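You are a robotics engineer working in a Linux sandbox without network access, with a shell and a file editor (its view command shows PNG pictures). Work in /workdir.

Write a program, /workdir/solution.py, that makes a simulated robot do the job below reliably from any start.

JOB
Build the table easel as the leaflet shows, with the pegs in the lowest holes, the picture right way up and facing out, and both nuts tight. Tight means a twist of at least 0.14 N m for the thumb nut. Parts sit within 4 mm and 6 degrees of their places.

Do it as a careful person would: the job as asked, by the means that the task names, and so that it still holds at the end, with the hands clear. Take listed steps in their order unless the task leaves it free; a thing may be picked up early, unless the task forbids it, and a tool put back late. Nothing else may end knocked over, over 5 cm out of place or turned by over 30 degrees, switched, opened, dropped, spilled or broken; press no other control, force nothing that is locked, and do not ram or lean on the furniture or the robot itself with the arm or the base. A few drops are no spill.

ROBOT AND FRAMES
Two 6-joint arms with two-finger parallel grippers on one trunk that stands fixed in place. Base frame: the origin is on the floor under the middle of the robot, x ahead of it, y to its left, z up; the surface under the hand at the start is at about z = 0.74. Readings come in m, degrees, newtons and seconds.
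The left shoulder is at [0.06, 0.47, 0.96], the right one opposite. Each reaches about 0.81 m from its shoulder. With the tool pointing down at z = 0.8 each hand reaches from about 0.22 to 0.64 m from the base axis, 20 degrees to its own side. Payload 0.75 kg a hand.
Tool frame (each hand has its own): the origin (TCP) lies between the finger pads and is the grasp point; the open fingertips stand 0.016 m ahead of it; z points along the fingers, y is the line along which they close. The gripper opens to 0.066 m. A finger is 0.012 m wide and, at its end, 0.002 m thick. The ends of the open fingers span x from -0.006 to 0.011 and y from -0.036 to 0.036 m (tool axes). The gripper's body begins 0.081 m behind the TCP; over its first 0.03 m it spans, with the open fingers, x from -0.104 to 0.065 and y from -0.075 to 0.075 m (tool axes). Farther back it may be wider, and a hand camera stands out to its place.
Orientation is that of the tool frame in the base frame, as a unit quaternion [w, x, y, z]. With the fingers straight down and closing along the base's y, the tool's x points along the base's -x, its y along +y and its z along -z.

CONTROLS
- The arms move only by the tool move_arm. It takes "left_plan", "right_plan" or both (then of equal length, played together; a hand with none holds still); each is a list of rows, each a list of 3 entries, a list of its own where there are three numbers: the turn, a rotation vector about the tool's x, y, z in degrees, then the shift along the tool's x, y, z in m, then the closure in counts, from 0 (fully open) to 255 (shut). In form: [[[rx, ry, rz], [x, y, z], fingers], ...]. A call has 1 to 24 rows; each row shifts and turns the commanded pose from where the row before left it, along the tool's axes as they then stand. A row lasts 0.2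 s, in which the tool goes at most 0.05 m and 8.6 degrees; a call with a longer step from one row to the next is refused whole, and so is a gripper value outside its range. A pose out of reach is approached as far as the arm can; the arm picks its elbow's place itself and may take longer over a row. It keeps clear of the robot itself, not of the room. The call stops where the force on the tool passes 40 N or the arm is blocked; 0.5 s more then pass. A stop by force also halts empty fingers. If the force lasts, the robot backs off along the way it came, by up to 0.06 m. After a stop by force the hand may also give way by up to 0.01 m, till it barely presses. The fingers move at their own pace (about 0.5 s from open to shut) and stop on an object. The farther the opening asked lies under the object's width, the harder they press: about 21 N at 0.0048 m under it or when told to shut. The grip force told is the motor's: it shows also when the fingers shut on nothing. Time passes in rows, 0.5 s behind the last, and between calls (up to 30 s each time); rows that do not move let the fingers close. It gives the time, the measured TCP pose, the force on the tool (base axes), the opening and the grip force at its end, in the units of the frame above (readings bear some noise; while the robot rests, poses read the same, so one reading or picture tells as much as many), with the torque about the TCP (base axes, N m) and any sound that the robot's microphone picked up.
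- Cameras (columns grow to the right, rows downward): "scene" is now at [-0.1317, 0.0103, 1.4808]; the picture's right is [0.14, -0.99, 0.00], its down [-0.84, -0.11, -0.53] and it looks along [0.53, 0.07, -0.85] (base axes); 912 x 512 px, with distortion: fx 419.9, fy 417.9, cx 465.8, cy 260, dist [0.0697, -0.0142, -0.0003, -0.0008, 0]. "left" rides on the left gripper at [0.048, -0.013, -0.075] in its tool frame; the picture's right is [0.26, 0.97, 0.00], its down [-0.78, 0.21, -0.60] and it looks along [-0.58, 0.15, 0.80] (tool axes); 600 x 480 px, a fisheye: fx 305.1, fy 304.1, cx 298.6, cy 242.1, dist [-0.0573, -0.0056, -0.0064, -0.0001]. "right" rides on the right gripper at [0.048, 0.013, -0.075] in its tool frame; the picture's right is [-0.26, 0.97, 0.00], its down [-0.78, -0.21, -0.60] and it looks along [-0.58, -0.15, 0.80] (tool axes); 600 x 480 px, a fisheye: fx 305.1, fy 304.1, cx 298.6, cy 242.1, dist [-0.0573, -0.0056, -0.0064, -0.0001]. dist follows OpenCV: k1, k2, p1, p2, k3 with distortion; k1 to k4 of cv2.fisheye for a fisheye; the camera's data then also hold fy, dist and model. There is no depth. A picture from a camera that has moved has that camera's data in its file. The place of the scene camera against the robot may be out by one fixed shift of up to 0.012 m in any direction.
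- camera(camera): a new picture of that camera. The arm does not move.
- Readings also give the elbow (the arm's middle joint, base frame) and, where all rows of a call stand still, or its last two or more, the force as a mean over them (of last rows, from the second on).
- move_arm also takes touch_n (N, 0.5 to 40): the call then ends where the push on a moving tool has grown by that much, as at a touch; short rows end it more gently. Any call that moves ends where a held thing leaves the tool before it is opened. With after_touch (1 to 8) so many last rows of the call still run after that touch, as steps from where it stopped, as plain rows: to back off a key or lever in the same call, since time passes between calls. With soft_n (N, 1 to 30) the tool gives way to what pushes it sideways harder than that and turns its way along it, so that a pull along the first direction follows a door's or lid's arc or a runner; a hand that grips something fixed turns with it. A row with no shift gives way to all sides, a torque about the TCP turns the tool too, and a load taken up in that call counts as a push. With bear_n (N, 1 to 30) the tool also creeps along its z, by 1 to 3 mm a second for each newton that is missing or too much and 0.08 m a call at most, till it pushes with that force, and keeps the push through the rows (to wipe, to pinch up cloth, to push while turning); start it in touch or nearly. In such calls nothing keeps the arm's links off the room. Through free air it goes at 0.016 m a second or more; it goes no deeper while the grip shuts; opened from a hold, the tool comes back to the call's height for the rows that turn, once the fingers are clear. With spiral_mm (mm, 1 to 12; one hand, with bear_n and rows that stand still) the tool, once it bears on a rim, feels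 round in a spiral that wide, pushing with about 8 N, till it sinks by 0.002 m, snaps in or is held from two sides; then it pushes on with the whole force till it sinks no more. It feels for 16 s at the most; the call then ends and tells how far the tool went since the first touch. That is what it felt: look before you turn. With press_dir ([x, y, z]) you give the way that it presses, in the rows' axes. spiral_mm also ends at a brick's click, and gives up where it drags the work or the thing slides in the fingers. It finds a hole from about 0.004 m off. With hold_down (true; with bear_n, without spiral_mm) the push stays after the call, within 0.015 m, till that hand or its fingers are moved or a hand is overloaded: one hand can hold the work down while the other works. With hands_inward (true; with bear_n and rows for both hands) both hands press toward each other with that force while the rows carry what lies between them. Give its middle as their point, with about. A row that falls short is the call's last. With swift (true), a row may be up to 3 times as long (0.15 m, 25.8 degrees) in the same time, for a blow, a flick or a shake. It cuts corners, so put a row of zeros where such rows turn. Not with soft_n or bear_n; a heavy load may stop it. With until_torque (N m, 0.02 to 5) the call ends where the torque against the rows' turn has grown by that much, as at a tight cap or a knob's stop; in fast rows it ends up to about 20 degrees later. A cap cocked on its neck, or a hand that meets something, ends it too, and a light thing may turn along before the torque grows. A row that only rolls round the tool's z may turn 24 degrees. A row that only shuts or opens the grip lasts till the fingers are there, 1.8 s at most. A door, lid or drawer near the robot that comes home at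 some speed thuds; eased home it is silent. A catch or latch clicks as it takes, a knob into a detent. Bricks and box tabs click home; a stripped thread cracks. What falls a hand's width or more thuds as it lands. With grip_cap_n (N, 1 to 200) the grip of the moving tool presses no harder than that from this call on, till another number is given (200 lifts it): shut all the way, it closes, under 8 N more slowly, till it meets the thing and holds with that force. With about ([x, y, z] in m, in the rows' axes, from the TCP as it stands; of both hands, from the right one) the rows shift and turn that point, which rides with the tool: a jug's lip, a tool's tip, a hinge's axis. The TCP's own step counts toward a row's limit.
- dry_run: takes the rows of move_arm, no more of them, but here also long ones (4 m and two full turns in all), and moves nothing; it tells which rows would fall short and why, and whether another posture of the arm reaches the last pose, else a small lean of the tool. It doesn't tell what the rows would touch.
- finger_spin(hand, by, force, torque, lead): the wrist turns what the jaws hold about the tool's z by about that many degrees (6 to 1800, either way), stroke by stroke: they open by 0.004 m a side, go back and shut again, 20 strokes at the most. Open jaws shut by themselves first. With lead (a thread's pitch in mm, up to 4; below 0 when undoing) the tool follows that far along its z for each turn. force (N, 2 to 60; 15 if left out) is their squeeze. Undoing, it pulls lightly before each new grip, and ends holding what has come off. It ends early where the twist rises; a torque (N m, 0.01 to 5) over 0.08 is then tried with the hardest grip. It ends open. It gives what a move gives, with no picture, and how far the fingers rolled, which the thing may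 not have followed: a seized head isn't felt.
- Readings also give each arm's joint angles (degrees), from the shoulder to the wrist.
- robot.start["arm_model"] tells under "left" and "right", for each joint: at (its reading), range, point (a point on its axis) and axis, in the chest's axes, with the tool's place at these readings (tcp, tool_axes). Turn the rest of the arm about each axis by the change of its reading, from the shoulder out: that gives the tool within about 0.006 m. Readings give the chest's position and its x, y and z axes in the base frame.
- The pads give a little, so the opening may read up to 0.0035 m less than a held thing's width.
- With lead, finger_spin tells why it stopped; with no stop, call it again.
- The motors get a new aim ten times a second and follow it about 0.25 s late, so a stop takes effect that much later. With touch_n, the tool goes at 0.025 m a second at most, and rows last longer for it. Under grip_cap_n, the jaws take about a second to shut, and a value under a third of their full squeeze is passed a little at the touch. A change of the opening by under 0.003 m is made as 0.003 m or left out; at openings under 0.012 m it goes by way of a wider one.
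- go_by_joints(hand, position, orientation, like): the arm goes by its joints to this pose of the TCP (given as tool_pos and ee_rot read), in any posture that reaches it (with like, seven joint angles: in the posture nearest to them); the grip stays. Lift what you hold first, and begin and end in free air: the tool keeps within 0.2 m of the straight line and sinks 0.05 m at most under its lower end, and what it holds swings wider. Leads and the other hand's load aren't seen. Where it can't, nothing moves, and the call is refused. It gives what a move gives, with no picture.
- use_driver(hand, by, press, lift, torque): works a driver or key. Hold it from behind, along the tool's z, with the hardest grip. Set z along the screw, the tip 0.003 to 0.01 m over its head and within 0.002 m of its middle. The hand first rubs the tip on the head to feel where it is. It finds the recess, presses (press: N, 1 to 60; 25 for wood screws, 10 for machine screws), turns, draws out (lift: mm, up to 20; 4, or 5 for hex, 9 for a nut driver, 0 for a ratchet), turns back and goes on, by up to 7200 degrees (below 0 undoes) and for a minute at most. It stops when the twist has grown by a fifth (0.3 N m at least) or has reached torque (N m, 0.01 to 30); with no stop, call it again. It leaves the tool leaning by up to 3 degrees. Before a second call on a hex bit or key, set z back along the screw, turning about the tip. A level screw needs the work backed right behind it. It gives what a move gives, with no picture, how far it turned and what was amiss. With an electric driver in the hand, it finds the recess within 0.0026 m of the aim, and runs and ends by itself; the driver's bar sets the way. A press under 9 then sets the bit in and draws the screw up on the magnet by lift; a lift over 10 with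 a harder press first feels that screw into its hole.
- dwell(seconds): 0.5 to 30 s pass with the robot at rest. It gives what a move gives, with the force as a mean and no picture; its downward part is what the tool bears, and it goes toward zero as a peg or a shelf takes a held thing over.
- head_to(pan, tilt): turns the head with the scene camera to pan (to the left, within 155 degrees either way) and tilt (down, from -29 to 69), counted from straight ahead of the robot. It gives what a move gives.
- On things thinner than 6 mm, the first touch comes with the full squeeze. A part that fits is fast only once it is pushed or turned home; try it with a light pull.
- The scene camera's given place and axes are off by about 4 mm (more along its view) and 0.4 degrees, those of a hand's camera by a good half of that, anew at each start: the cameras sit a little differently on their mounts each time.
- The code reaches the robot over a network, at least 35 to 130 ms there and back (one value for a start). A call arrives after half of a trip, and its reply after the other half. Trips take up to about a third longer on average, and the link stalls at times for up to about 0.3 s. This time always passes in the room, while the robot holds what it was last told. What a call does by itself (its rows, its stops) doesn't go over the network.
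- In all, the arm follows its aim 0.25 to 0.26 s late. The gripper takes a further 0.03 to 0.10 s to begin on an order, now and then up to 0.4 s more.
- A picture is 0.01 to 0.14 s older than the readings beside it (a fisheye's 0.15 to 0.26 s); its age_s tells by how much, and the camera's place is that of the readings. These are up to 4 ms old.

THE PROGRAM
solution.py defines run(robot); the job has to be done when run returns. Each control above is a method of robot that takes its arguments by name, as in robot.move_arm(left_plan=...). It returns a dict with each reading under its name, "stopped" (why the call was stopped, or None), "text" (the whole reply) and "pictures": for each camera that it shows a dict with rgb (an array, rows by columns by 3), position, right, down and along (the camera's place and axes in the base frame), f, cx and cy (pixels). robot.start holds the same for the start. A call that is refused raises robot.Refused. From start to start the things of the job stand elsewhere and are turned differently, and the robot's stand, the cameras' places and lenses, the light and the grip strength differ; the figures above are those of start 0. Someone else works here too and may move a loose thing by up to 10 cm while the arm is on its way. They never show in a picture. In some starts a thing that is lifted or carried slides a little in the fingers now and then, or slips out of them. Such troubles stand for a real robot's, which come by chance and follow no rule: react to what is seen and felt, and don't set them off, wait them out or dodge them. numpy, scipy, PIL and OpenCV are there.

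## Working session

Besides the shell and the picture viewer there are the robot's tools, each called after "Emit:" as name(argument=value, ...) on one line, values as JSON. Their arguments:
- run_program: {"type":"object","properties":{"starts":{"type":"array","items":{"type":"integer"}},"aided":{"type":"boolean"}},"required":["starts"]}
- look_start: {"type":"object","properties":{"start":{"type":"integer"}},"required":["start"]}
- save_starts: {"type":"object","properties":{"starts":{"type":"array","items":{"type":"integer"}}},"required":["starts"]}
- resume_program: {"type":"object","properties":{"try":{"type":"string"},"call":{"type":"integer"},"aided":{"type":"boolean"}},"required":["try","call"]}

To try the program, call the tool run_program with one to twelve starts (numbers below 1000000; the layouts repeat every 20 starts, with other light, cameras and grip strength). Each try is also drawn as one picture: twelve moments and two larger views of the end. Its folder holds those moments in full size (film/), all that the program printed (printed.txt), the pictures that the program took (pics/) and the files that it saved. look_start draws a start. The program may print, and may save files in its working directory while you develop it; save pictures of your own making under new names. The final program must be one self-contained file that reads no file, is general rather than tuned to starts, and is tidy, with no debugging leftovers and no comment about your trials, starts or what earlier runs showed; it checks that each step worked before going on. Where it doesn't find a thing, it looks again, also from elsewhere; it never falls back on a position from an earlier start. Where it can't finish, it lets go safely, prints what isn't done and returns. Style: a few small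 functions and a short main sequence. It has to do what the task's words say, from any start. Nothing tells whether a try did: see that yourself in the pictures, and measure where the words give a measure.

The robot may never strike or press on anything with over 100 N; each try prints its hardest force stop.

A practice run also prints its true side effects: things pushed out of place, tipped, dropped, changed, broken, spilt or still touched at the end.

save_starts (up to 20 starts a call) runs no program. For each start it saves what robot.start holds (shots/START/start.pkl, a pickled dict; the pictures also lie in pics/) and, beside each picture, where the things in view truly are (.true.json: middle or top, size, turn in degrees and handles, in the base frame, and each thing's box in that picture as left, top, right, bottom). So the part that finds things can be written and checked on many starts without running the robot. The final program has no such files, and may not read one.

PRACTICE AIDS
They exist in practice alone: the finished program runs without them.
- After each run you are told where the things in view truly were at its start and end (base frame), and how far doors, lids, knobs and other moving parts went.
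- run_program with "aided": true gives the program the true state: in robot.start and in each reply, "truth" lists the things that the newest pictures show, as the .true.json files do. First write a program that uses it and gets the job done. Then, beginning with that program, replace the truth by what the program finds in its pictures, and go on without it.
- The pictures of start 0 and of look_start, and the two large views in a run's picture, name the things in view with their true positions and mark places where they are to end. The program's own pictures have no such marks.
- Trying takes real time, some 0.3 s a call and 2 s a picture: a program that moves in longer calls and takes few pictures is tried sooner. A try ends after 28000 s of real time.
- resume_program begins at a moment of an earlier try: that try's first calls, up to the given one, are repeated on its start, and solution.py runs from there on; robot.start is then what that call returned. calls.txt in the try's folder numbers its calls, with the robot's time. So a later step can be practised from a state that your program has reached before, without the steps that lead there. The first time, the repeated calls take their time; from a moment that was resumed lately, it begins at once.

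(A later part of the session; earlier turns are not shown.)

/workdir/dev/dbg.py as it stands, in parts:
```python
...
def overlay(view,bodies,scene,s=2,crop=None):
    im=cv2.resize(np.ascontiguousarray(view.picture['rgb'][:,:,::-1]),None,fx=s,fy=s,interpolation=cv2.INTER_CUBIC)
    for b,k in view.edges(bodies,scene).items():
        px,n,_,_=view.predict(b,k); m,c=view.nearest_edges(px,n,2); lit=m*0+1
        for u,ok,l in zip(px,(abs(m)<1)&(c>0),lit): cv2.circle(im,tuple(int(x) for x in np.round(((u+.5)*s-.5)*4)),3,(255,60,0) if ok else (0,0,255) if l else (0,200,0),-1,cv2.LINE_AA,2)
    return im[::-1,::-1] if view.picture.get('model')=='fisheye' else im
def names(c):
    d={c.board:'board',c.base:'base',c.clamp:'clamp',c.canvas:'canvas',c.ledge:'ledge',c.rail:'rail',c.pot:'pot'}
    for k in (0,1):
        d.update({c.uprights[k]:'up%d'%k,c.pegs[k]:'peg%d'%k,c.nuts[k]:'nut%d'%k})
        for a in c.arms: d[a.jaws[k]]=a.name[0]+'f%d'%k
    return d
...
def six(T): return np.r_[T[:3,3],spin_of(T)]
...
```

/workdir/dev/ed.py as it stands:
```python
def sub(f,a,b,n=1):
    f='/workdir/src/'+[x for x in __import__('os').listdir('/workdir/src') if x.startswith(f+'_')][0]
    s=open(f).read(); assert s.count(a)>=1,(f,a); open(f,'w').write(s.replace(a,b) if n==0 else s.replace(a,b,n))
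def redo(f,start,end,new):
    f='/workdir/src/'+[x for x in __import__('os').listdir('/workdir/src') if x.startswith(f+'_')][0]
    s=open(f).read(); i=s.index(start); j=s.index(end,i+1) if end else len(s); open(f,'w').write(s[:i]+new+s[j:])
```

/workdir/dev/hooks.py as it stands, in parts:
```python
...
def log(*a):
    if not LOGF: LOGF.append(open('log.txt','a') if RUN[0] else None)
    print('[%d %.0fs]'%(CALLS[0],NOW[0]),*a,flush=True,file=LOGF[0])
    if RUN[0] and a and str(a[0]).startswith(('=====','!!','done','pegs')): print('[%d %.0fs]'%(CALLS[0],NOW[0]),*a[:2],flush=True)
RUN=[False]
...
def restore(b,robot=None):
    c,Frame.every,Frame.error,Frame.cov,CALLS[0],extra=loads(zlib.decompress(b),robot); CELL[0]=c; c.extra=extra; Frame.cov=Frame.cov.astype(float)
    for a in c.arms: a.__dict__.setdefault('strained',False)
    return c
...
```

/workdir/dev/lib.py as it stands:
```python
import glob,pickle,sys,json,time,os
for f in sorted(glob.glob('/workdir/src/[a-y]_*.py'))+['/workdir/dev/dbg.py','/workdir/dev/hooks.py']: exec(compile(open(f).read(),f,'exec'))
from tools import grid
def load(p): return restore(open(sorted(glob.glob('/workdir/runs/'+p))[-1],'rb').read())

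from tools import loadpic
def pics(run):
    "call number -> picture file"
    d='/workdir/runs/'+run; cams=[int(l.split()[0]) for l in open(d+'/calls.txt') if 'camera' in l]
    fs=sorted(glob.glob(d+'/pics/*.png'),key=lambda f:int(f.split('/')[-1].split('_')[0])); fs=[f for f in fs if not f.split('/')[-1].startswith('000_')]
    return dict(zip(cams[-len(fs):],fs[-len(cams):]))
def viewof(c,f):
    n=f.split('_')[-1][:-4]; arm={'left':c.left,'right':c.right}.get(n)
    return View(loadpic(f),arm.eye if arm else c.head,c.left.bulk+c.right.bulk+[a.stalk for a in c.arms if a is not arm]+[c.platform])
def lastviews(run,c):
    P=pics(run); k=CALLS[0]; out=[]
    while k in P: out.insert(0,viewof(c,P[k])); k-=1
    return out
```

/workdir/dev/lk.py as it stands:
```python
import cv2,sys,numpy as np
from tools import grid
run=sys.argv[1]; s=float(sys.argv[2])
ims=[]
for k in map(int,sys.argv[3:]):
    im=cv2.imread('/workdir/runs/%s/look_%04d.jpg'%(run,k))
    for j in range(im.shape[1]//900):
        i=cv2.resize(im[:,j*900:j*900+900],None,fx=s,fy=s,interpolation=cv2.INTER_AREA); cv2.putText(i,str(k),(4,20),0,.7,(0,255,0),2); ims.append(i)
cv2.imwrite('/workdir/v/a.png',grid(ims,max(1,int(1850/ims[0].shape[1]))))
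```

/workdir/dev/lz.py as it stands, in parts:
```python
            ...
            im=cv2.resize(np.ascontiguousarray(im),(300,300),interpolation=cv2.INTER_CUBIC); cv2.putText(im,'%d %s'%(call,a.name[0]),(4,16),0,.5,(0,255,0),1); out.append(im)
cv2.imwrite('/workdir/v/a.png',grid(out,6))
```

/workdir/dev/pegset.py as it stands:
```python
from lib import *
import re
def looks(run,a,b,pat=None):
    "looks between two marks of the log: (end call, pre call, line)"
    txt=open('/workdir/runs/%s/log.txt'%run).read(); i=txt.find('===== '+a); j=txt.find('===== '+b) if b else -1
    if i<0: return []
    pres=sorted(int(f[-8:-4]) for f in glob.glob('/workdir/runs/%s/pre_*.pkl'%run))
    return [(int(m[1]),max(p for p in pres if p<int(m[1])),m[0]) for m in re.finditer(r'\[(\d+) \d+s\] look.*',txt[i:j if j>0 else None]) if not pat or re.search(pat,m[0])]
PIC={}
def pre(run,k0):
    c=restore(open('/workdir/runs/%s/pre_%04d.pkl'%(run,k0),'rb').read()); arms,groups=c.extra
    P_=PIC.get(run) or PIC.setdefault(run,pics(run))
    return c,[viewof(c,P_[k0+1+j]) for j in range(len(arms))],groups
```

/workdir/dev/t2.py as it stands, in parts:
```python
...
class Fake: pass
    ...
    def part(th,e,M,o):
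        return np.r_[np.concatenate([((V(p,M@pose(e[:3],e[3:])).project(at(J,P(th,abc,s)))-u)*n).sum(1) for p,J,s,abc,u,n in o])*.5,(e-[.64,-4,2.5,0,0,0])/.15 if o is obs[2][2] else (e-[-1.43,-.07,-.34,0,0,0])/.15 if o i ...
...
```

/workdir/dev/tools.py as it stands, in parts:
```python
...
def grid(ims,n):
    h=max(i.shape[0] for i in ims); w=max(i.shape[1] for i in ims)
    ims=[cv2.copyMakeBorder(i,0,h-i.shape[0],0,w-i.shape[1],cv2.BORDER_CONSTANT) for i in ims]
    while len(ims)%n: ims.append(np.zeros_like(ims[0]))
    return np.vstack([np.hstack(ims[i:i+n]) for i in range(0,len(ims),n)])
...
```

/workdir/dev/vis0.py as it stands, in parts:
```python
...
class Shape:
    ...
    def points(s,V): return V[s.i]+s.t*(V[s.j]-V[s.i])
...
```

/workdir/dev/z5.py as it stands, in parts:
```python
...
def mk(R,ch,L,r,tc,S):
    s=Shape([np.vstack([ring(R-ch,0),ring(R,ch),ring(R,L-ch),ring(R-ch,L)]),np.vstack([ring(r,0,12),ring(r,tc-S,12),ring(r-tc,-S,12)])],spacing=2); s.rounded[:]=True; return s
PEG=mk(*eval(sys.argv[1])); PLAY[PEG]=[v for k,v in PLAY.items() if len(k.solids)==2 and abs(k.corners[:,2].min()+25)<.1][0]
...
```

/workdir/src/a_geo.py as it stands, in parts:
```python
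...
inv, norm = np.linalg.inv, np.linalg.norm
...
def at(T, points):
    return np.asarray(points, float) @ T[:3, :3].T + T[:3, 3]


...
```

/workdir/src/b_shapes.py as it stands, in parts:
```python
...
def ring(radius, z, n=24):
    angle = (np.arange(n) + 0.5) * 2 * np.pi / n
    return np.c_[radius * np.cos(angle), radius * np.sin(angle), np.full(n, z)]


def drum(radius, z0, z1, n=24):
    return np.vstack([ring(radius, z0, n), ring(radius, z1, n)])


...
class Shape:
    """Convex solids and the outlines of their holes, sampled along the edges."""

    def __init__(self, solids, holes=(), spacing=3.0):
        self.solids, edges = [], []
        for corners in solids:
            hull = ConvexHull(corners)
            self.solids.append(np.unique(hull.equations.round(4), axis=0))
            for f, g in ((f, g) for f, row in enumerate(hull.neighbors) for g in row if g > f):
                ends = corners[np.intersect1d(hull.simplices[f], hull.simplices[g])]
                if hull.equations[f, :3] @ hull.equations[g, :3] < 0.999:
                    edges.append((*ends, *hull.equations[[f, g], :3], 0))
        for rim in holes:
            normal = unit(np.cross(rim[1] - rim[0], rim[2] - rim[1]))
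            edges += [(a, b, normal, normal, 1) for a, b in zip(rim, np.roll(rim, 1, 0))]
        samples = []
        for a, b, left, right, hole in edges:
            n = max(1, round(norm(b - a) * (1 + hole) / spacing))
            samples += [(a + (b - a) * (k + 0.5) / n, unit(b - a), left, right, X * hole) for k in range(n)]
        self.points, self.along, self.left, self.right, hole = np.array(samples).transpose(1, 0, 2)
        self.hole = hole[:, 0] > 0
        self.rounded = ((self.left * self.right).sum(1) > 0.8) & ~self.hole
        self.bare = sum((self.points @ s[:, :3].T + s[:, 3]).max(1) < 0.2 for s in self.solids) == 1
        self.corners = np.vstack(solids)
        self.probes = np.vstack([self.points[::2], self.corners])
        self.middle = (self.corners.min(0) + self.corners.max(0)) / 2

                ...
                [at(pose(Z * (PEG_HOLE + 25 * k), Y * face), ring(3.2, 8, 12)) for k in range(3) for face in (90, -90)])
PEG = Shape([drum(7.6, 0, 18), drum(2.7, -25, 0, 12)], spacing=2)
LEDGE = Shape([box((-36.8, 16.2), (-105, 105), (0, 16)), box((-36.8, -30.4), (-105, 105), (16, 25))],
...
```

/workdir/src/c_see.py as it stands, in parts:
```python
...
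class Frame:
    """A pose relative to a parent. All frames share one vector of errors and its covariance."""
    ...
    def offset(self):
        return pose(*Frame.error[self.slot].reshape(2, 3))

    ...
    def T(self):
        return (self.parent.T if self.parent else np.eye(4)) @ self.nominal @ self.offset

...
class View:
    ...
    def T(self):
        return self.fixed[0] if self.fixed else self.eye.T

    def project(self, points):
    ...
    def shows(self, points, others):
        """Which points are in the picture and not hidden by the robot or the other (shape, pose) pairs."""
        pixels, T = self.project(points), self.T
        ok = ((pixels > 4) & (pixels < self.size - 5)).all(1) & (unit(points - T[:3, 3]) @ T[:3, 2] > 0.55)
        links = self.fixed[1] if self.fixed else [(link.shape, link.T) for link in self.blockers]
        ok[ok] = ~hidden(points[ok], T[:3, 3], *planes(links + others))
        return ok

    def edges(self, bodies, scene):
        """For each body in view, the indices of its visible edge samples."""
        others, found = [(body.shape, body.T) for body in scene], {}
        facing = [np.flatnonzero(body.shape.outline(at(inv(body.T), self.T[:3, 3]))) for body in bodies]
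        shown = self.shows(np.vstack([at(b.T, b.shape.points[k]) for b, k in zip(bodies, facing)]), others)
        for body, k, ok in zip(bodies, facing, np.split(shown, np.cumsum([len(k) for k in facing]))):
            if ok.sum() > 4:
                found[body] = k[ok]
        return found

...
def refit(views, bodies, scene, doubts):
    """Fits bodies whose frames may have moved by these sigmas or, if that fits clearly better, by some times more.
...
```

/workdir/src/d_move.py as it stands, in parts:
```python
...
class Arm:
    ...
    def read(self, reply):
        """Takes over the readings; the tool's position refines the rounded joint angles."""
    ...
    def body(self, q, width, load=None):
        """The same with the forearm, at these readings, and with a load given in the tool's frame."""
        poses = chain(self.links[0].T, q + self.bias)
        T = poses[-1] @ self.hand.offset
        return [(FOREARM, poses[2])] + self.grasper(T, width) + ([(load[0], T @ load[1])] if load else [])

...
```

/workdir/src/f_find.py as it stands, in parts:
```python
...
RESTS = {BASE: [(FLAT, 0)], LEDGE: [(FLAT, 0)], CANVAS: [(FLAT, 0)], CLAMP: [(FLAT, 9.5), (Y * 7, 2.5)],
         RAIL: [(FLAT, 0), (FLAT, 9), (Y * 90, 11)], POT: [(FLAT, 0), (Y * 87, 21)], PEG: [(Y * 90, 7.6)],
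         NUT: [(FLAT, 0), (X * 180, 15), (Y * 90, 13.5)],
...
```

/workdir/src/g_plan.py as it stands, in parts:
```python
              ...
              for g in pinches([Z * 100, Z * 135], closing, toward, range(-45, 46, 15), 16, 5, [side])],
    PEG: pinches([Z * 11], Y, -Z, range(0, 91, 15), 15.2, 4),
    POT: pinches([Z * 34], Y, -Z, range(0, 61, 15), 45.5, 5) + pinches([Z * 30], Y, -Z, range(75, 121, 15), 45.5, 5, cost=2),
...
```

```bash
cd /workdir/dev; export OMP_NUM_THREADS=1; python z5.py "(8,0.8,18,2.95,0.8,25)" > /tmp/o2 & sleep 3; cat > /tmp/e.py <<'EOF'
import sys; sys.path.insert(0,'/workdir/dev')
from ed import *
sub('c','''            if ok.sum() > 4:
''','''            if body.shape.black:
                ok &= self.shows(1.6 * at(body.T, body.shape.points[k]) - 0.6 * self.T[:3, 3], [])
            if ok.sum() > 4:
''')
sub('c','''        """For each body in view, the indices of its visible edge samples."""''','''        """For each body in view, the indices of its visible edge samples. A black one does not show before the robot."""''')
sub('b','''    """Convex solids and the outlines of their holes, sampled along the edges."""

    def __init__(self, solids, holes=(), spacing=3.0):
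        self.solids, edges = [], []''','''    """Convex solids and the outlines of their holes, sampled along the edges. Of a black shape only the contour shows."""

    def __init__(self, solids, holes=(), spacing=3.0, black=False):
        self.solids, self.black, edges = [], black, []''')
sub('b','self.rounded = ((self.left * self.right).sum(1) > 0.8) & ~self.hole','self.rounded = ((self.left * self.right).sum(1) > 0.8) & ~self.hole | black')
sub('b','PEG = Shape([drum(7.6, 0, 18), drum(2.7, -25, 0, 12)], spacing=2)','''PEG = Shape([np.vstack([drum(7.2, 0, 18), drum(8, 0.8, 17.2)]), np.vstack([drum(2.95, -24.2, 0, 12), ring(2.15, -25, 12)])],
            spacing=2, black=True)''')
sub('g','range(0, 91, 15), 15.2, 4)','range(0, 91, 15), 16, 4)')
sub('f','PEG: [(Y * 90, 7.6)]','PEG: [(Y * 90, 8)]')
EOF
python /tmp/e.py; sed -i 's/,spacing=2); s.rounded/,spacing=2,black=True); s.rounded/' z5.py; python z5.py "(8,0.8,18,2.95,0.8,25)"; wait; cat /tmp/o2
```

```text
head ch 182 [-0.13  0.    0.14]
head side 743 [-0.02  0.03  0.09]
head z0.0 443 [-0.07  0.06  0.32]
head z0.8 343 [-0.05  0.01  0.07]
head z17.2 246 [-0.18 -0.04  0.03]
head z18.0 502 [-0.01  0.04  0.09]
shaft ch 87 [-0.31 -0.02  0.13]
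shaft side 755 [-0.07  0.01  0.09]
shaft z-24.2 138 [-0.35 -0.04  0.06]
shaft z-25.0 203 [-0.57 -0.16  0.07]
[0.51 0.7  0.76 0.81 0.84]
head ch 187 [-0.14  0.    0.15]
head side 856 [-0.03  0.03  0.1 ]
head z0.0 445 [-0.07  0.06  0.34]
head z0.8 348 [-0.06  0.    0.07]
head z17.2 299 [-0.14 -0.02  0.07]
head z18.0 517 [-0.01  0.04  0.09]
shaft ch 89 [-0.3  -0.02  0.15]
shaft side 760 [-0.07  0.01  0.08]
shaft z-24.2 131 [-0.35 -0.04  0.06]
shaft z-25.0 204 [-0.59 -0.14  0.07]
[0.6  0.7  0.74 0.78 0.81]
```

```bash
cd /workdir/dev; export OMP_NUM_THREADS=1; cat > re1.py <<'EOF'
"re1.py RUN part half calls...: redo these looks offline with the present code"
from pegset import *
run,nm,half=sys.argv[1],sys.argv[2],int(sys.argv[3]); out=[]
pres=sorted(int(f[-8:-4]) for f in glob.glob('/workdir/runs/%s/pre_*.pkl'%run))
for call in map(int,sys.argv[4:]):
    c,views,groups=pre(run,max(p for p in pres if p<call)); part={v:k for k,v in names(c).items()}[nm]; T0=part.T
    sh=[refit(views,b,c.scene,d) for b,d in groups]; print(call,np.array(sh),six(inv(T0)@part.T),'offset',six(offset(c,part)))
    for v in views:
        u=np.clip(v.project(at(part.T,part.shape.middle)[None])[0],half,v.size-half).astype(int); s=150/half
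        v.picture=dict(v.picture); v.image; v.picture['rgb']=(255*(v.picture['rgb']/255.)**0.6).astype(np.uint8)
        o=overlay(v,c.scene,c.scene,s)[::-1,::-1][int((u[1]-half)*s):,int((u[0]-half)*s):][:298,:298][::-1,::-1].copy(); cv2.putText(o,str(call),(4,16),0,.5,(0,255,0),1); out.append(o)
cv2.imwrite('/workdir/v/a.png',grid(out,6))
EOF
python re1.py 026_start15 peg0 60 344 384 399 415 424 441; cp ../v/a.png ../v/b.png; python re1.py 026_start3 peg1 60 403 445;  sed -n '/===== peg0/,/===== peg1/p' ../runs/026_start14/log.txt | grep -v " at \| fk " | cut -c1-130 | head -42
```

```text
344 [0.9  0.86 0.92 0.84 0.81] [-1.06 -1.1  -1.68 -0.9   2.84 -0.14] offset [ 4.81 -2.23 41.52 -0.68  2.77  0.64]
384 [0.87 0.87 0.9  0.88 0.86] [ 1.35  0.76 -0.13  4.15 -7.19  0.04] offset [-3.96 -1.02 23.42  3.63 -6.69  0.1 ]
399 [0.85 0.86 0.89 0.9  0.8 ] [ 1.58  0.39  0.07  3.69 -9.59  0.17] offset [ -6.43  -1.58  22.31   5.38 -14.23  -0.72]
415 [0.82] [ 1.78  0.63  0.79  4.29 -9.24  0.15] offset [ -7.37  -0.35  40.75   5.81 -13.86  -0.84]
424 [0.76] [ 0.23  0.03  0.04  0.18 -0.87 -0.04] offset [-13.77 347.38   4.37   4.03 -14.5  -45.76]
441 [0.53] [-0.55 -1.95 -2.8  -2.39  3.97 -0.1 ] offset [-55.01 346.33  -4.83   3.84  -8.89 -45.55]
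403 [0.82] [-1.05 -0.57  0.2   2.88  0.53 -0.11] offset [-54.69 283.96  -0.17   2.22 -11.99  -0.04]
445 [0.79 0.85 0.85 0.78 0.6 ] [ 0.13 -0.56  0.37 -0.6  -0.53 -0.05] offset [-0.47  0.16  4.86 -0.4  -0.66 -0.35]
[242 419s] ===== peg0 Mon Dec 28 09:04:31 2026 cpu 99 rss 292
[242 419s] plan peg0 13.796900444450944 [('left', array([-3.,  2.,  9.]), array([-0.7,  0.4, -0.5]))]
[250 438s] look ['l'] peg0 0.54
[254 442s] look ['l'] peg0 0.62
[260 449s] look ['l'] peg0 0.49
[270 470s] look ['l', 'r'] base 0.86 pot 0.71 up0 0.91 up1 0.88 peg0 0.58
[270 470s]    seen 39.9 [ 3.   -3.48] [-1.74  2.17  0.25] base [30.01 -0.15  0.03]
[276 475s] look ['l', 'r'] base 0.84 pot 0.77 up0 0.93 up1 0.88 peg0 0.63
[276 475s]    seen 28.5 [1.9  0.22] [ 0.75 -1.18 -0.6 ] base [30.09 -0.02  0.02]
[285 484s] look ['l', 'r'] base 0.81 pot 0.82 up0 0.92 up1 0.91 peg0 0.60
[285 484s]    seen 24.3 [ 0.93 -1.27] [ 1.04 -2.78 -0.3 ] base [30.84 -0.05  0.22]
[289 488s] look ['l', 'r'] base 0.80 pot 0.80 up0 0.93 up1 0.89 peg0 0.63
[289 488s]    seen 24.3 [ 1.81 -1.57] [ 0.88 -2.86  0.63] base [31.71 -0.36  0.4 ]
[297 494s] look ['l', 'r'] base 0.78 pot 0.82 up0 0.90 up1 0.90 peg0 0.54
[297 494s]    seen 24.2 [-2.13  0.26] [ 0.79 -2.22 -0.11] base [31.77 -0.48  0.46]
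[303 499s] look ['l', 'r'] base 0.79 pot 0.81 up0 0.90 up1 0.89 peg0 0.53
[303 499s]    seen 23.7 [-1.8  -0.92] [ 0.54 -1.94 -0.22] base [31.79 -0.49  0.43]
[310 506s] look ['l', 'r'] base 0.81 pot 0.85 up0 0.91 up1 0.89 peg0 0.47
[310 506s]    seen 24.0 [-2.22 -0.15] [ 0.68 -1.58  0.04] base [31.76 -0.42  0.44]
[317 512s] look ['l', 'r'] base 0.81 pot 0.79 up0 0.93 up1 0.93 peg0 0.50
[317 512s]    seen 23.1 [0.94 0.48] [ 1.31 -4.12 -0.35] base [31.76 -0.37  0.46]
[321 515s] look ['l', 'r'] base 0.79 pot 0.78 up0 0.90 up1 0.80 peg0 0.48
[321 515s]    seen 21.7 [-2.49 -0.71] [ 1.09 -5.65 -0.45] base [32.1  -0.24  0.54]
[330 523s] look ['l', 'r'] base 0.76 pot 0.88 up0 0.90 up1 0.81 peg0 0.54
[330 523s]    seen 21.8 [-4.37  0.14] [ 0.7  -1.85 -0.31] base [32.09 -0.23  0.56]
[337 529s] look ['l', 'r'] base 0.76 pot 0.85 up0 0.90 up1 0.81 peg0 0.53
[337 529s]    seen 21.5 [-3.51  0.36] [ 1.64 -3.29 -0.33] base [32.16 -0.28  0.54]
[345 536s] look ['l', 'r'] base 0.76 pot 0.85 up0 0.88 up1 0.80 peg0 0.50
[345 536s]    seen 21.1 [-3.28  0.2 ] [ 2.78 -5.   -0.66] base [32.3  -0.37  0.5 ]
[349 540s] look ['l', 'r'] base 0.76 pot 0.84 up0 0.93 up1 0.75 peg0 0.50
[349 540s]    seen 21.1 [ 1.41 -0.72] [ 1.92 -4.49 -0.75] base [33.49 -0.52  0.82]
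[353 544s] look ['l', 'r'] base 0.76 pot 0.86 up0 0.92 up1 0.75 peg0 0.56
[353 544s]    seen 20.9 [ 4.76 -0.41] [ 1.84 -5.52 -0.79] base [35.55 -0.94  1.28]
[357 548s] look ['l', 'r'] base 0.76 pot 0.85 up0 0.93 up1 0.75 peg0 0.47
[357 548s]    seen 20.1 [-0.1  -0.05] [ 1.99 -3.96 -0.63] base [35.49 -0.87  1.36]
[361 551s] look ['l', 'r'] base 0.76 pot 0.85 up0 0.91 up1 0.75 peg0 0.47
[361 551s]    seen 20.2 [-0.02  0.56] [ 2.13 -3.16 -0.47] base [35.7  -0.85  1.41]
[365 556s] look ['l', 'r'] base 0.75 pot 0.84 up0 0.92 up1 0.75 peg0 0.45
[365 556s]    seen 20.2 [1.03 0.66] [ 1.91 -3.08 -0.13] base [36.48 -0.93  1.57]
[369 560s] look ['l', 'r'] base 0.74 pot 0.85 up0 0.90 up1 0.69 peg0 0.47
[369 560s]    seen 20.1 [3.99 0.52] [ 2.86 -7.9   0.3 ] base [38.19 -0.86  1.91]
[370 565s] TROUBLE a part binds
```

View /workdir/v/b.png

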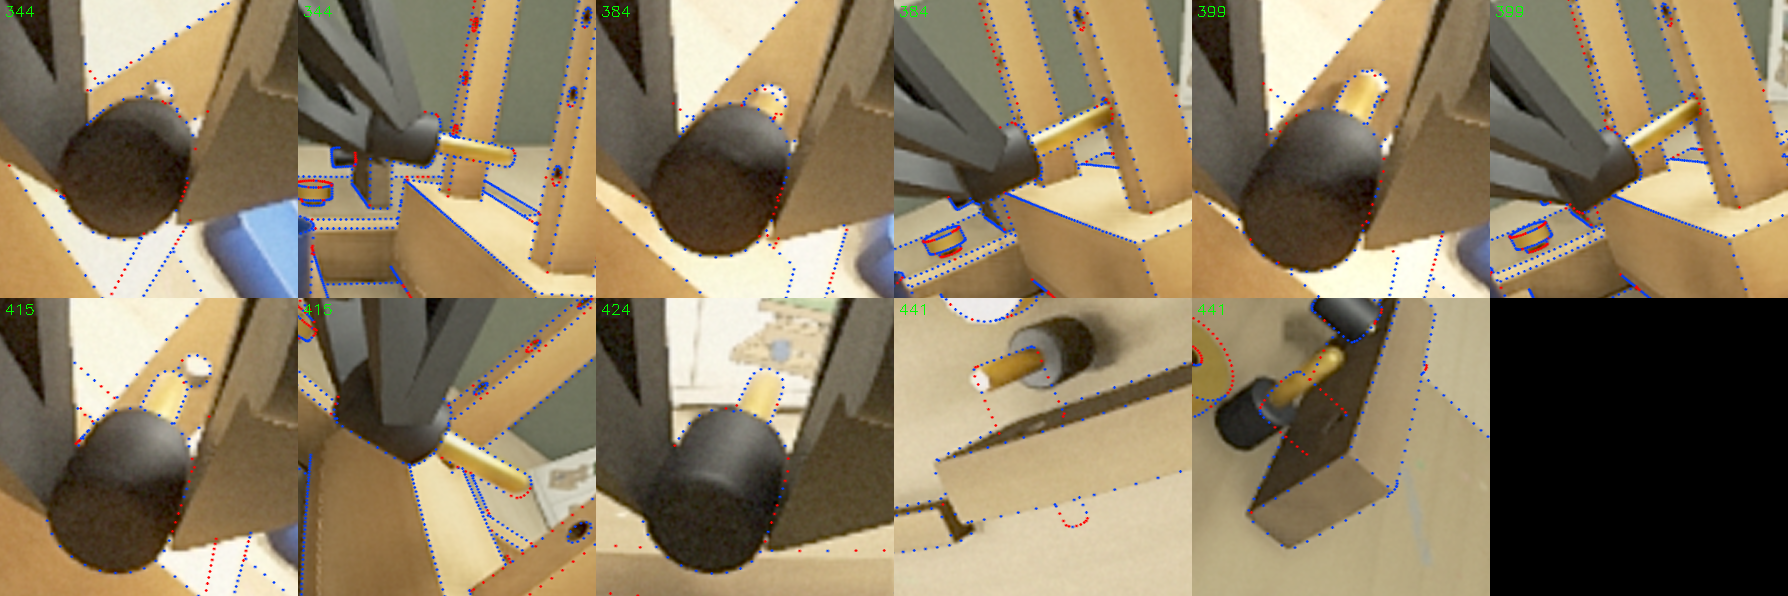

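```bash
cd /workdir/runs; cat > ../dev/tr.sh <<'EOF'
#!/bin/bash
# tr.sh RUN before after : context of troubles
grep -v "    at \|    fk \|locate" /workdir/runs/$1/log.txt | grep -B$2 -A$3 -m${4:-9} TROUBLE | cut -c1-${W:-170}
EOF
chmod +x ../dev/tr.sh; ../dev/tr.sh 026_start1 7 22; echo; ../dev/tr.sh 026_start5 12 5
```

```text
[569 890s] look ['l', 'r'] base 0.78 easel 0.32 up0 0.84 up1 0.72 canvas 0.85
[569 890s]    seen 12.8 [-24.4   -8.45] [-5.92  4.84  4.21] base [40.66 -2.58  1.4 ]
[577 899s] look ['l', 'r'] base 0.84 easel 0.87 up0 0.92 up1 0.90 canvas 0.87
[577 899s]    seen 8.0 [-25.6   -6.99] [-1.33 -0.55  0.19] base [67.17  3.32  1.02]
[585 907s] look ['l', 'r'] base 0.88 easel 0.86 up0 0.88 up1 0.76 canvas 0.85
[585 907s]    seen -1.9 [-26.11  -3.06] [-0.28 -0.27 -0.  ] base [89.33  6.94  2.83]
[590 913s] look ['l', 'r'] base 0.57 easel 0.53 up0 0.78 up1 0.80 canvas 0.30
[590 913s] TROUBLE it is not where it was
[610 958s] look ['l', 'r'] canvas 0.31
[619 980s] look ['r'] 
[623 987s] look ['r'] 
[628 1002s] look ['r'] 
[632 1014s] look ['r'] 
[637 1028s] look ['r'] 
[637 1028s] plan canvas 31.682014431484113 [('right', array([  0., -27., 109.]), array([ 0. , -0.5, -0.9])), ('left', array([  0.,  76., 111.]), array([ 0. , -1. , -0.3])
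[642 1044s] look ['r'] canvas 0.96
[650 1051s] look ['r'] canvas 0.92
[661 1062s] look ['r'] canvas 0.85
[672 1086s] look ['l', 'r'] canvas 0.76
[677 1090s] look ['l', 'r'] canvas 0.84
[683 1098s] look ['l'] canvas 0.87
[699 1142s] look ['l', 'r'] base 0.84 easel 0.91 up0 0.72 up1 0.85 canvas 0.85
[699 1142s]    seen 26.3 [1.31 3.76] [ 0.36 -1.02 -0.25] base [89.46  6.64  2.78]
[705 1148s] look ['l', 'r'] base 0.81 easel 0.90 up0 0.55 up1 0.77 canvas 0.87
[705 1148s]    seen 14.7 [-1.5   0.71] [-0.23  0.21 -1.05] base [89.44  6.68  2.85]
[715 1156s] look ['l', 'r'] base 0.84 easel 0.91 up0 0.62 up1 0.82 canvas 0.86
[715 1156s]    seen 0.9 [-0.26  1.57] [0.43 0.25 0.31] base [89.59  6.61  2.87]
[720 1161s] look ['l', 'r'] base 0.83 easel 0.92 up0 0.78 up1 0.88 canvas 0.93
[720 1161s] final -0.5 [ 0.04  1.26 -0.  ] [0.33 1.04 0.16] base [89.53  6.69  0.14 -0.03  0.05  2.88]
[720 1161s] ===== clamp Mon Dec 28 09:24:12 2026 cpu 269 rss 315

[430 694s] final 1.3 [ 0.14 -2.05  0.  ] [-2.21 -1.66 -0.24] base [40.28 -2.54  0.13  0.02  0.01 -0.72]
[430 694s] ===== ledge Mon Dec 28 09:12:14 2026 cpu 148 rss 286
[430 694s] plan ledge 31.479747068192594 [('right', array([-10., -15.,   6.]), array([ 0.,  0., -1.])), ('left', array([-10.,  87.,   8.]), array([ 0. , -1. , -0.3]))]
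[438 720s] look ['r'] ledge 0.94
[441 723s] look ['r'] ledge 0.96
[449 732s] look ['r'] ledge 0.95
[462 760s] look ['l', 'r'] ledge 0.71
[466 765s] look ['l', 'r'] ledge 0.74
[476 777s] look ['l'] ledge 0.95
[492 818s] look ['l', 'r'] base 0.75 easel 0.60 up0 0.75 up1 0.82 ledge 0.88
[492 818s]    seen 198.1 [-12.82   0.24] [ 7.43 -0.28 -5.41] base [53.45 -7.98  4.54]
[501 826s] look ['l', 'r'] base 0.40 easel 0.60 up0 0.51 up1 0.84 ledge 0.88
[501 826s] TROUBLE the base is not where it was
[514 850s] look ['l', 'r'] ledge 0.89
[517 860s] plan ledge 6.798286160298292 [('left', array([-10.,  87.,  10.]), array([ 0. , -1. , -0.1]))]
[526 875s] look ['l', 'r'] base 0.83 easel 0.82 up0 0.86 up1 0.93 ledge 0.88
[526 875s]    seen 210.8 [4.46 5.19] [ 0.96 -0.12  0.15] base [ 61.61 -15.97   8.92]
[531 879s] look ['l', 'r'] base 0.84 easel 0.81 up0 0.83 up1 0.91 ledge 0.91
```

```bash
cd /workdir/runs; sed -n '/===== canvas/,/seen/p' 026_start1/log.txt | cut -c1-220; cd ../dev; python lk.py 026_start1 0.5 561 569 577 585; cp ../v/a.png ../v/b.png; python lk.py 026_start5 0.5 476 492 501; ls ../runs/026_start1/look_05[5-8]*
```

```text
[537 830s] ===== canvas Mon Dec 28 09:16:39 2026 cpu 204 rss 315
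[537 830s] plan canvas 15.884412018904014 [('right', array([  0., -77., 110.]), array([ 0. ,  0.9, -0.5]))]
[546 852s] look ['r'] canvas 0.85
[550 856s] look ['r'] canvas 0.81
[558 865s] look ['r'] canvas 0.86
[569 890s] look ['l', 'r'] base 0.78 easel 0.32 up0 0.84 up1 0.72 canvas 0.85
[569 890s]    seen 12.8 [-24.4   -8.45] [-5.92  4.84  4.21] base [40.66 -2.58  1.4 ]
../runs/026_start1/look_0550.jpg
../runs/026_start1/look_0558.jpg
../runs/026_start1/look_0569.jpg
../runs/026_start1/look_0577.jpg
../runs/026_start1/look_0585.jpg[ WARN:0@0.012] global loadsave.cpp:275 findDecoder imread_('/workdir/runs/026_start1/look_0561.jpg'): can't open/read file: check file path/integrity
Traceback (most recent call last):
  File "/workdir/dev/lk.py", line 7, in <module>
    for j in range(im.shape[1]//900):
                   ^^^^^^^^
AttributeError: 'NoneType' object has no attribute 'shape'
```

```bash
cd /workdir/dev; python lk.py 026_start1 0.68 558 569; cp ../v/a.png ../v/b.png; python lk.py 026_start5 0.68 476 492; python -c "
import cv2,numpy as np
cv2.imwrite('../v/a.png',np.vstack([cv2.imread('../v/b.png'),cv2.imread('../v/a.png')]))"; sed -n '558,570p' ../runs/026_start1/calls.txt | tr '\n' ';'; sed -n '476,492p' ../runs/026_start5/calls.txt | tr '\n' ';'
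```

```text
558 865.2 s camera;559 872.0 s move_arm;560 875.7 s move_arm;561 876.5 s move_arm;562 878.8 s move_arm;563 884.5 s move_arm;564 888.1 s move_arm;565 888.8 s move_arm;566 889.7 s move_arm;567 890.5 s move_arm;568 890.6 s camera;569 890.6 s camera;570 895.2 s move_arm;476 777.2 s camera;477 783.2 s move_arm;478 788.6 s move_arm;479 791.2 s move_arm;480 792.0 s move_arm;481 798.1 s move_arm;482 803.5 s move_arm;483 805.2 s move_arm;484 806.0 s move_arm;485 808.0 s move_arm;486 813.5 s move_arm;487 815.2 s move_arm;488 816.0 s move_arm;489 816.9 s move_arm;490 817.6 s move_arm;491 817.7 s camera;492 817.8 s camera;
```

View /workdir/v/a.png

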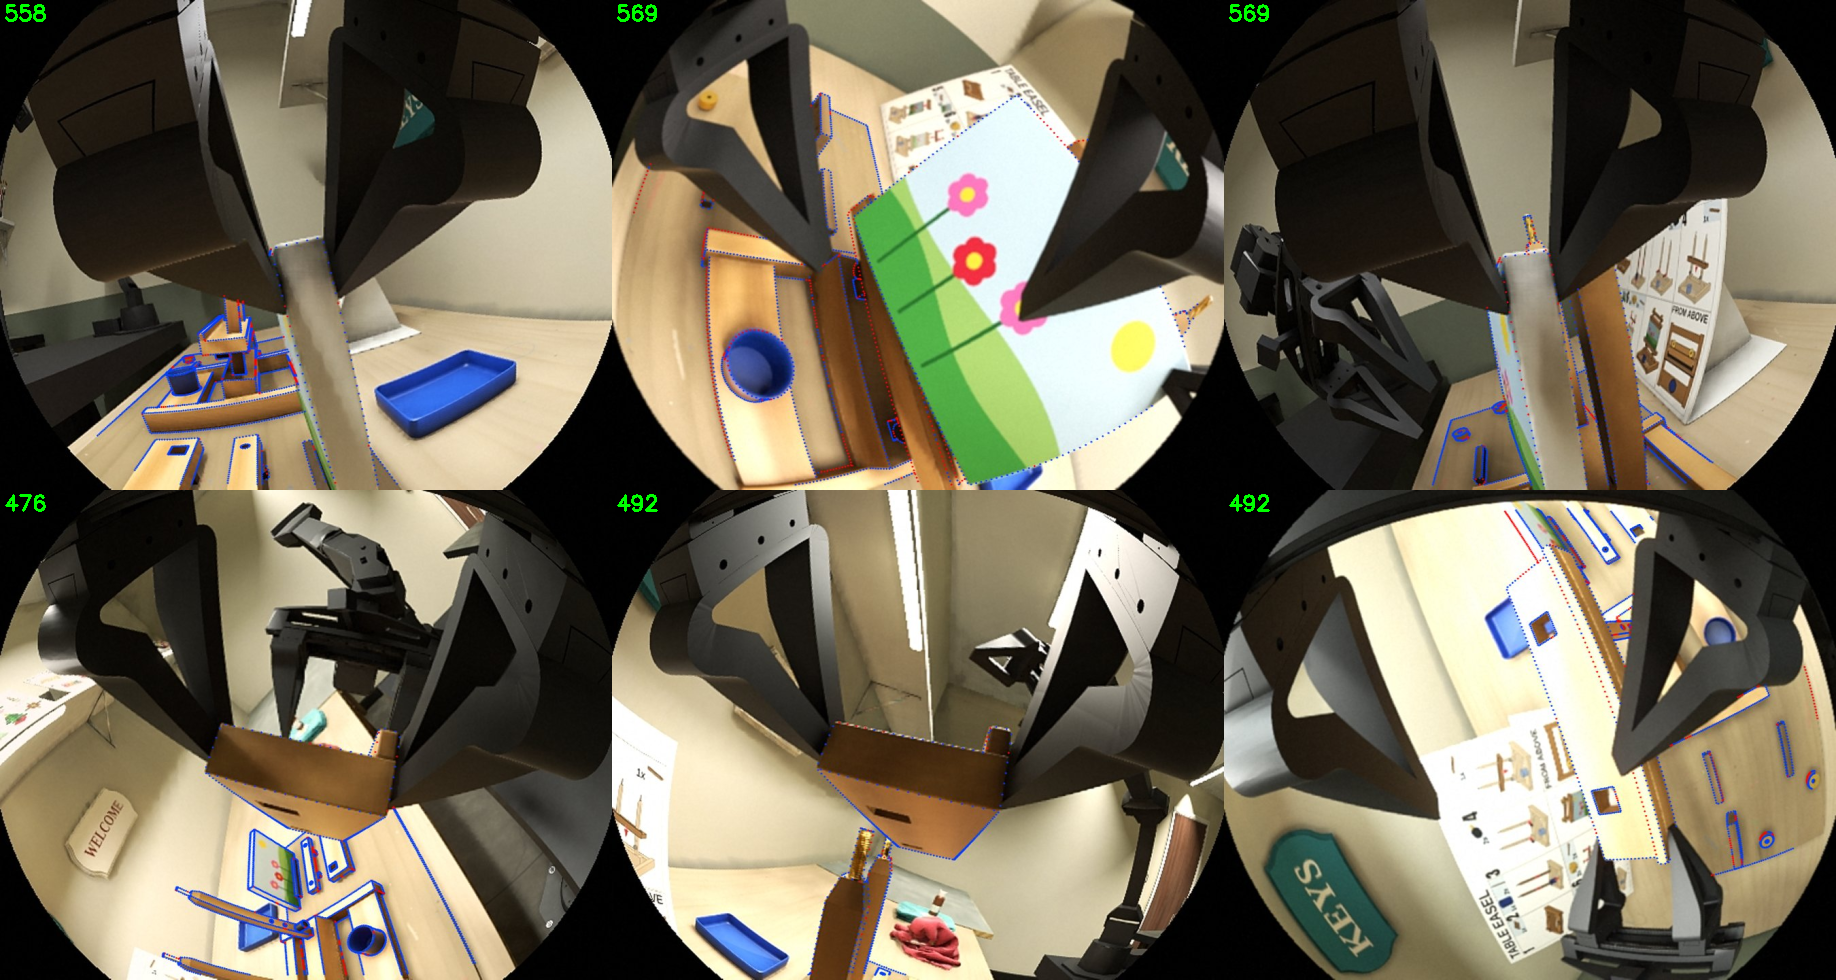

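```bash
cd /workdir/dev; cat > z6.py <<'EOF'
from pegset import *
for nm,nx in (('up0','up1'),('up1','peg0'),('ledge','canvas'),('canvas','clamp'),('clamp','rail'),('rail','nut0')):
  for s in (0,1,2,5,7,13,14,17):
    run='026_start%d'%s; L=looks(run,nm,nx); out=''; last=None
    for call,k0,line in L[:13]:
        c=restore(open('/workdir/runs/%s/pre_%04d.pkl'%(run,k0),'rb').read()); a=c.holder
        t=int(line.split()[1][:-2])
        if not a: continue
        p=a.held; G=inv(p.T)@a.clasp.T; ang=Frame.error[a.clasp.slot][4]
        tq=np.cross(at(p.T,p.shape.middle)-a.clasp.T[:3,3],-Z)@a.clasp.T[:3,1]
        if last is None or last[0] is not a or last[1]!=id and 0: out+=' |%s'%a.name[0]
        else: out+=' (%ds,%.0f)%.1f'%(last[2]-last[3],last[4],ang-last[5]) if last[3] else ' %.1f'%(ang-last[5])
        last=(a,0,t,last[2] if last and last[0] is a else 0,tq,ang)
    print(nm,s,out[:150])
EOF
export OMP_NUM_THREADS=1; python z6.py | grep -v "^up"
```

```text
ledge 0  |r |r |r |l |l |l |l |l |l |l |l
ledge 1  |r |r |r |l |l |l |l |l |l |l |l
ledge 2  |r |r |r |l |l |l |l |l |l |l |l
ledge 5  |r |r |r |l |l |l |l |l |l |l |l
ledge 7  |r |r |r |r |l |l |l
ledge 13  |r |r |r |l |l |l |l |l |l |l |l
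ledge 14  |r |r |r |l |l |l |l |l |l |l |l
ledge 17  |r |r |r |l |l |l |l |l |l |l |l
canvas 0  |r |r |r |r |r |r |r
canvas 1  |r |r |r |r
canvas 2  |r |r |r |r |r
canvas 5  |r |r |r |l |l |l |l |l
canvas 7  |r |r |r |r |r |r
canvas 13  |r |r |r |r |r
canvas 14  |r |r |r |r |r
canvas 17  |r |r |r |r
clamp 0  |r |r |r |r |r |r |r
clamp 1  |r |r |r |r |r |r |r |r
clamp 2  |r |r |r |r |r |r |r
clamp 5  |r |r |r |l |l |l |l |l |l |l
clamp 7  |r |r |r |r |r |r |r |r
clamp 13  |r |r |r |l |l |l |l |l |l |l
clamp 14  |r |r |r |l |l |l |l |l |l |l
clamp 17  |r |r |r |l |l |l |l
rail 0  |r |r |r |l |l |l |l |l |l
rail 1  |r |r |r |r |r |r
rail 2  |r |r |r |r |r |r
rail 5  |r |r |r |l |l |l |l |l |l
rail 7  |r |r |r |r |r |r |r |r |r
rail 13  |r |r |r |l |l |l |l |l |l
rail 14  |r |r |r |l |l |l |l |l |l
rail 17  |r |r |r |r |r |r
```

```bash
cd /workdir/dev; sed -i 's/last\[0\] is not a or last\[1\]!=id and 0/last[0]!=a.name/; s/last=(a,0,t,last\[2\] if last and last\[0\] is a else 0,tq,ang)/last=(a.name,0,t,last[2] if last and last[0]==a.name else 0,tq,ang)/; s/for nm,nx in ((.up0.,.up1.),(.up1.,.peg0.),/for nm,nx in (/; s/L\[:13\]/L[:11]/' z6.py; export OMP_NUM_THREADS=1; python z6.py
```

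```text
ledge 0  |r 0.1 (37s,1)-0.2 |l -0.1 (39s,48)0.1 (7s,48)0.0 (8s,48)0.0 (3s,48)-0.0
ledge 1  |r -0.0 (30s,0)0.3 |l 0.5 (45s,45)3.8 (5s,45)0.1 (8s,45)0.0 (3s,45)-0.0
ledge 2  |r 0.1 (29s,1)0.2 |l 0.1 (33s,33)0.1 (5s,33)0.0 (4s,33)0.0 (3s,33)-0.0
ledge 5  |r 0.1 (28s,-3)0.2 |l 0.1 (41s,90)5.2 (8s,90)5.7 (24s,90)0.1 (25s,90)1.3
ledge 7  |r 0.0 (72s,1)-0.1 (21s,-0)0.2 |l
ledge 13  |r -0.1 (18s,-1)0.2 |l 0.0 (29s,91)0.2 (5s,91)0.1 (8s,91)0.1 (3s,91)0.0
ledge 14  |r -0.0 (25s,1)0.5 |l -0.1 (38s,31)0.1 (3s,31)-0.0 (7s,31)0.0 (3s,31)0.0
ledge 17  |r 0.1 (37s,-0)0.3 |l -0.1 (45s,47)0.2 (6s,47)0.0 (6s,47)0.0 (3s,47)0.0
canvas 0  |r -1.0 (30s,79)4.4 (6s,79)-0.0 (5s,79)-0.1 (4s,80)-0.3 (3s,80)-0.1
canvas 1  |r -2.3 (25s,81)6.4 (9s,80)1.0
canvas 2  |r 0.5 (34s,1)1.4 (5s,0)-0.2 (6s,-0)-0.2
canvas 5  |r -3.7 (33s,-17)4.2 |l -1.2 (31s,-81)1.2 (6s,-80)-0.2 (9s,-80)0.1
canvas 7  |r 0.0 (22s,81)-0.1 (4s,81)0.1 (5s,81)0.5 (3s,80)-0.1
canvas 13  |r -1.2 (26s,79)1.6 (6s,80)-0.1 (9s,80)0.4
canvas 14  |r -3.0 (27s,80)4.7 (5s,81)0.1 (5s,81)0.2
canvas 17  |r -1.4 (28s,80)1.8 (3s,80)-0.1
clamp 0  |r -0.1 (29s,75)0.2 (5s,75)0.1 (7s,75)0.1 (4s,75)-0.1 (4s,75)0.1
clamp 1  |r -0.0 (27s,32)0.1 (4s,32)0.0 (8s,32)-0.0 (4s,32)0.0 (3s,32)0.0 (5s,32)0.1
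clamp 2  |r 0.3 (26s,17)3.0 (5s,17)0.0 (6s,17)0.1 (3s,17)0.0 (4s,17)-0.1
clamp 5  |r -0.2 (27s,1)0.0 |l 0.2 (36s,-76)-0.3 (5s,-76)-0.1 (4s,-76)-0.0 (4s,-76)-0.1
clamp 7  |r 1.6 (23s,32)-1.4 (6s,32)0.1 (7s,32)0.1 (3s,32)0.0 (3s,32)0.3 (4s,32)-0.1
clamp 13  |r -0.2 (19s,1)0.1 |l 0.1 (26s,-77)-0.2 (8s,-77)-0.1 (5s,-77)-0.1 (4s,-77)-0.0
clamp 14  |r 0.0 (29s,-3)0.1 |l 0.0 (37s,-48)-0.1 (5s,-47)-0.1 (6s,-47)-0.0 (4s,-47)-0.0
clamp 17  |r -0.0 (29s,3)0.4 |l 0.2
rail 0  |r -0.0 (29s,0)1.3 |l 0.0 (36s,30)0.2 (4s,30)0.2 (4s,30)-0.1 (4s,30)0.0
rail 1  |r -0.1 (20s,44)2.4 (5s,44)0.0 (3s,44)-0.1 (4s,44)-0.1
rail 2  |r 0.2 (22s,2)-0.0 (4s,2)0.0 (5s,2)-0.0 (4s,2)0.0
rail 5  |r 0.0 (24s,1)0.0 |l -0.2 (40s,71)0.4 (7s,70)0.2 (4s,70)-0.1 (4s,70)-0.2
rail 7  |r -0.4 (21s,72)3.4 (8s,72)-0.0 (7s,72)-0.2 (3s,72)-0.1 (4s,72)-0.3 (4s,72)-0.1 (4s,72)0.1
rail 13  |r -0.3 (23s,-3)-0.0 |l 0.3 (37s,71)-0.1 (3s,71)-0.0 (5s,71)-0.1 (4s,71)0.3
rail 14  |r 0.0 (19s,2)0.4 |l 0.5 (35s,-29)-0.4 (6s,-29)-0.0 (6s,-29)-0.0 (4s,-29)0.1
rail 17  |r 0.1 (25s,2)-0.1 (3s,2)-0.0 (4s,2)0.1 (3s,2)-0.1
```

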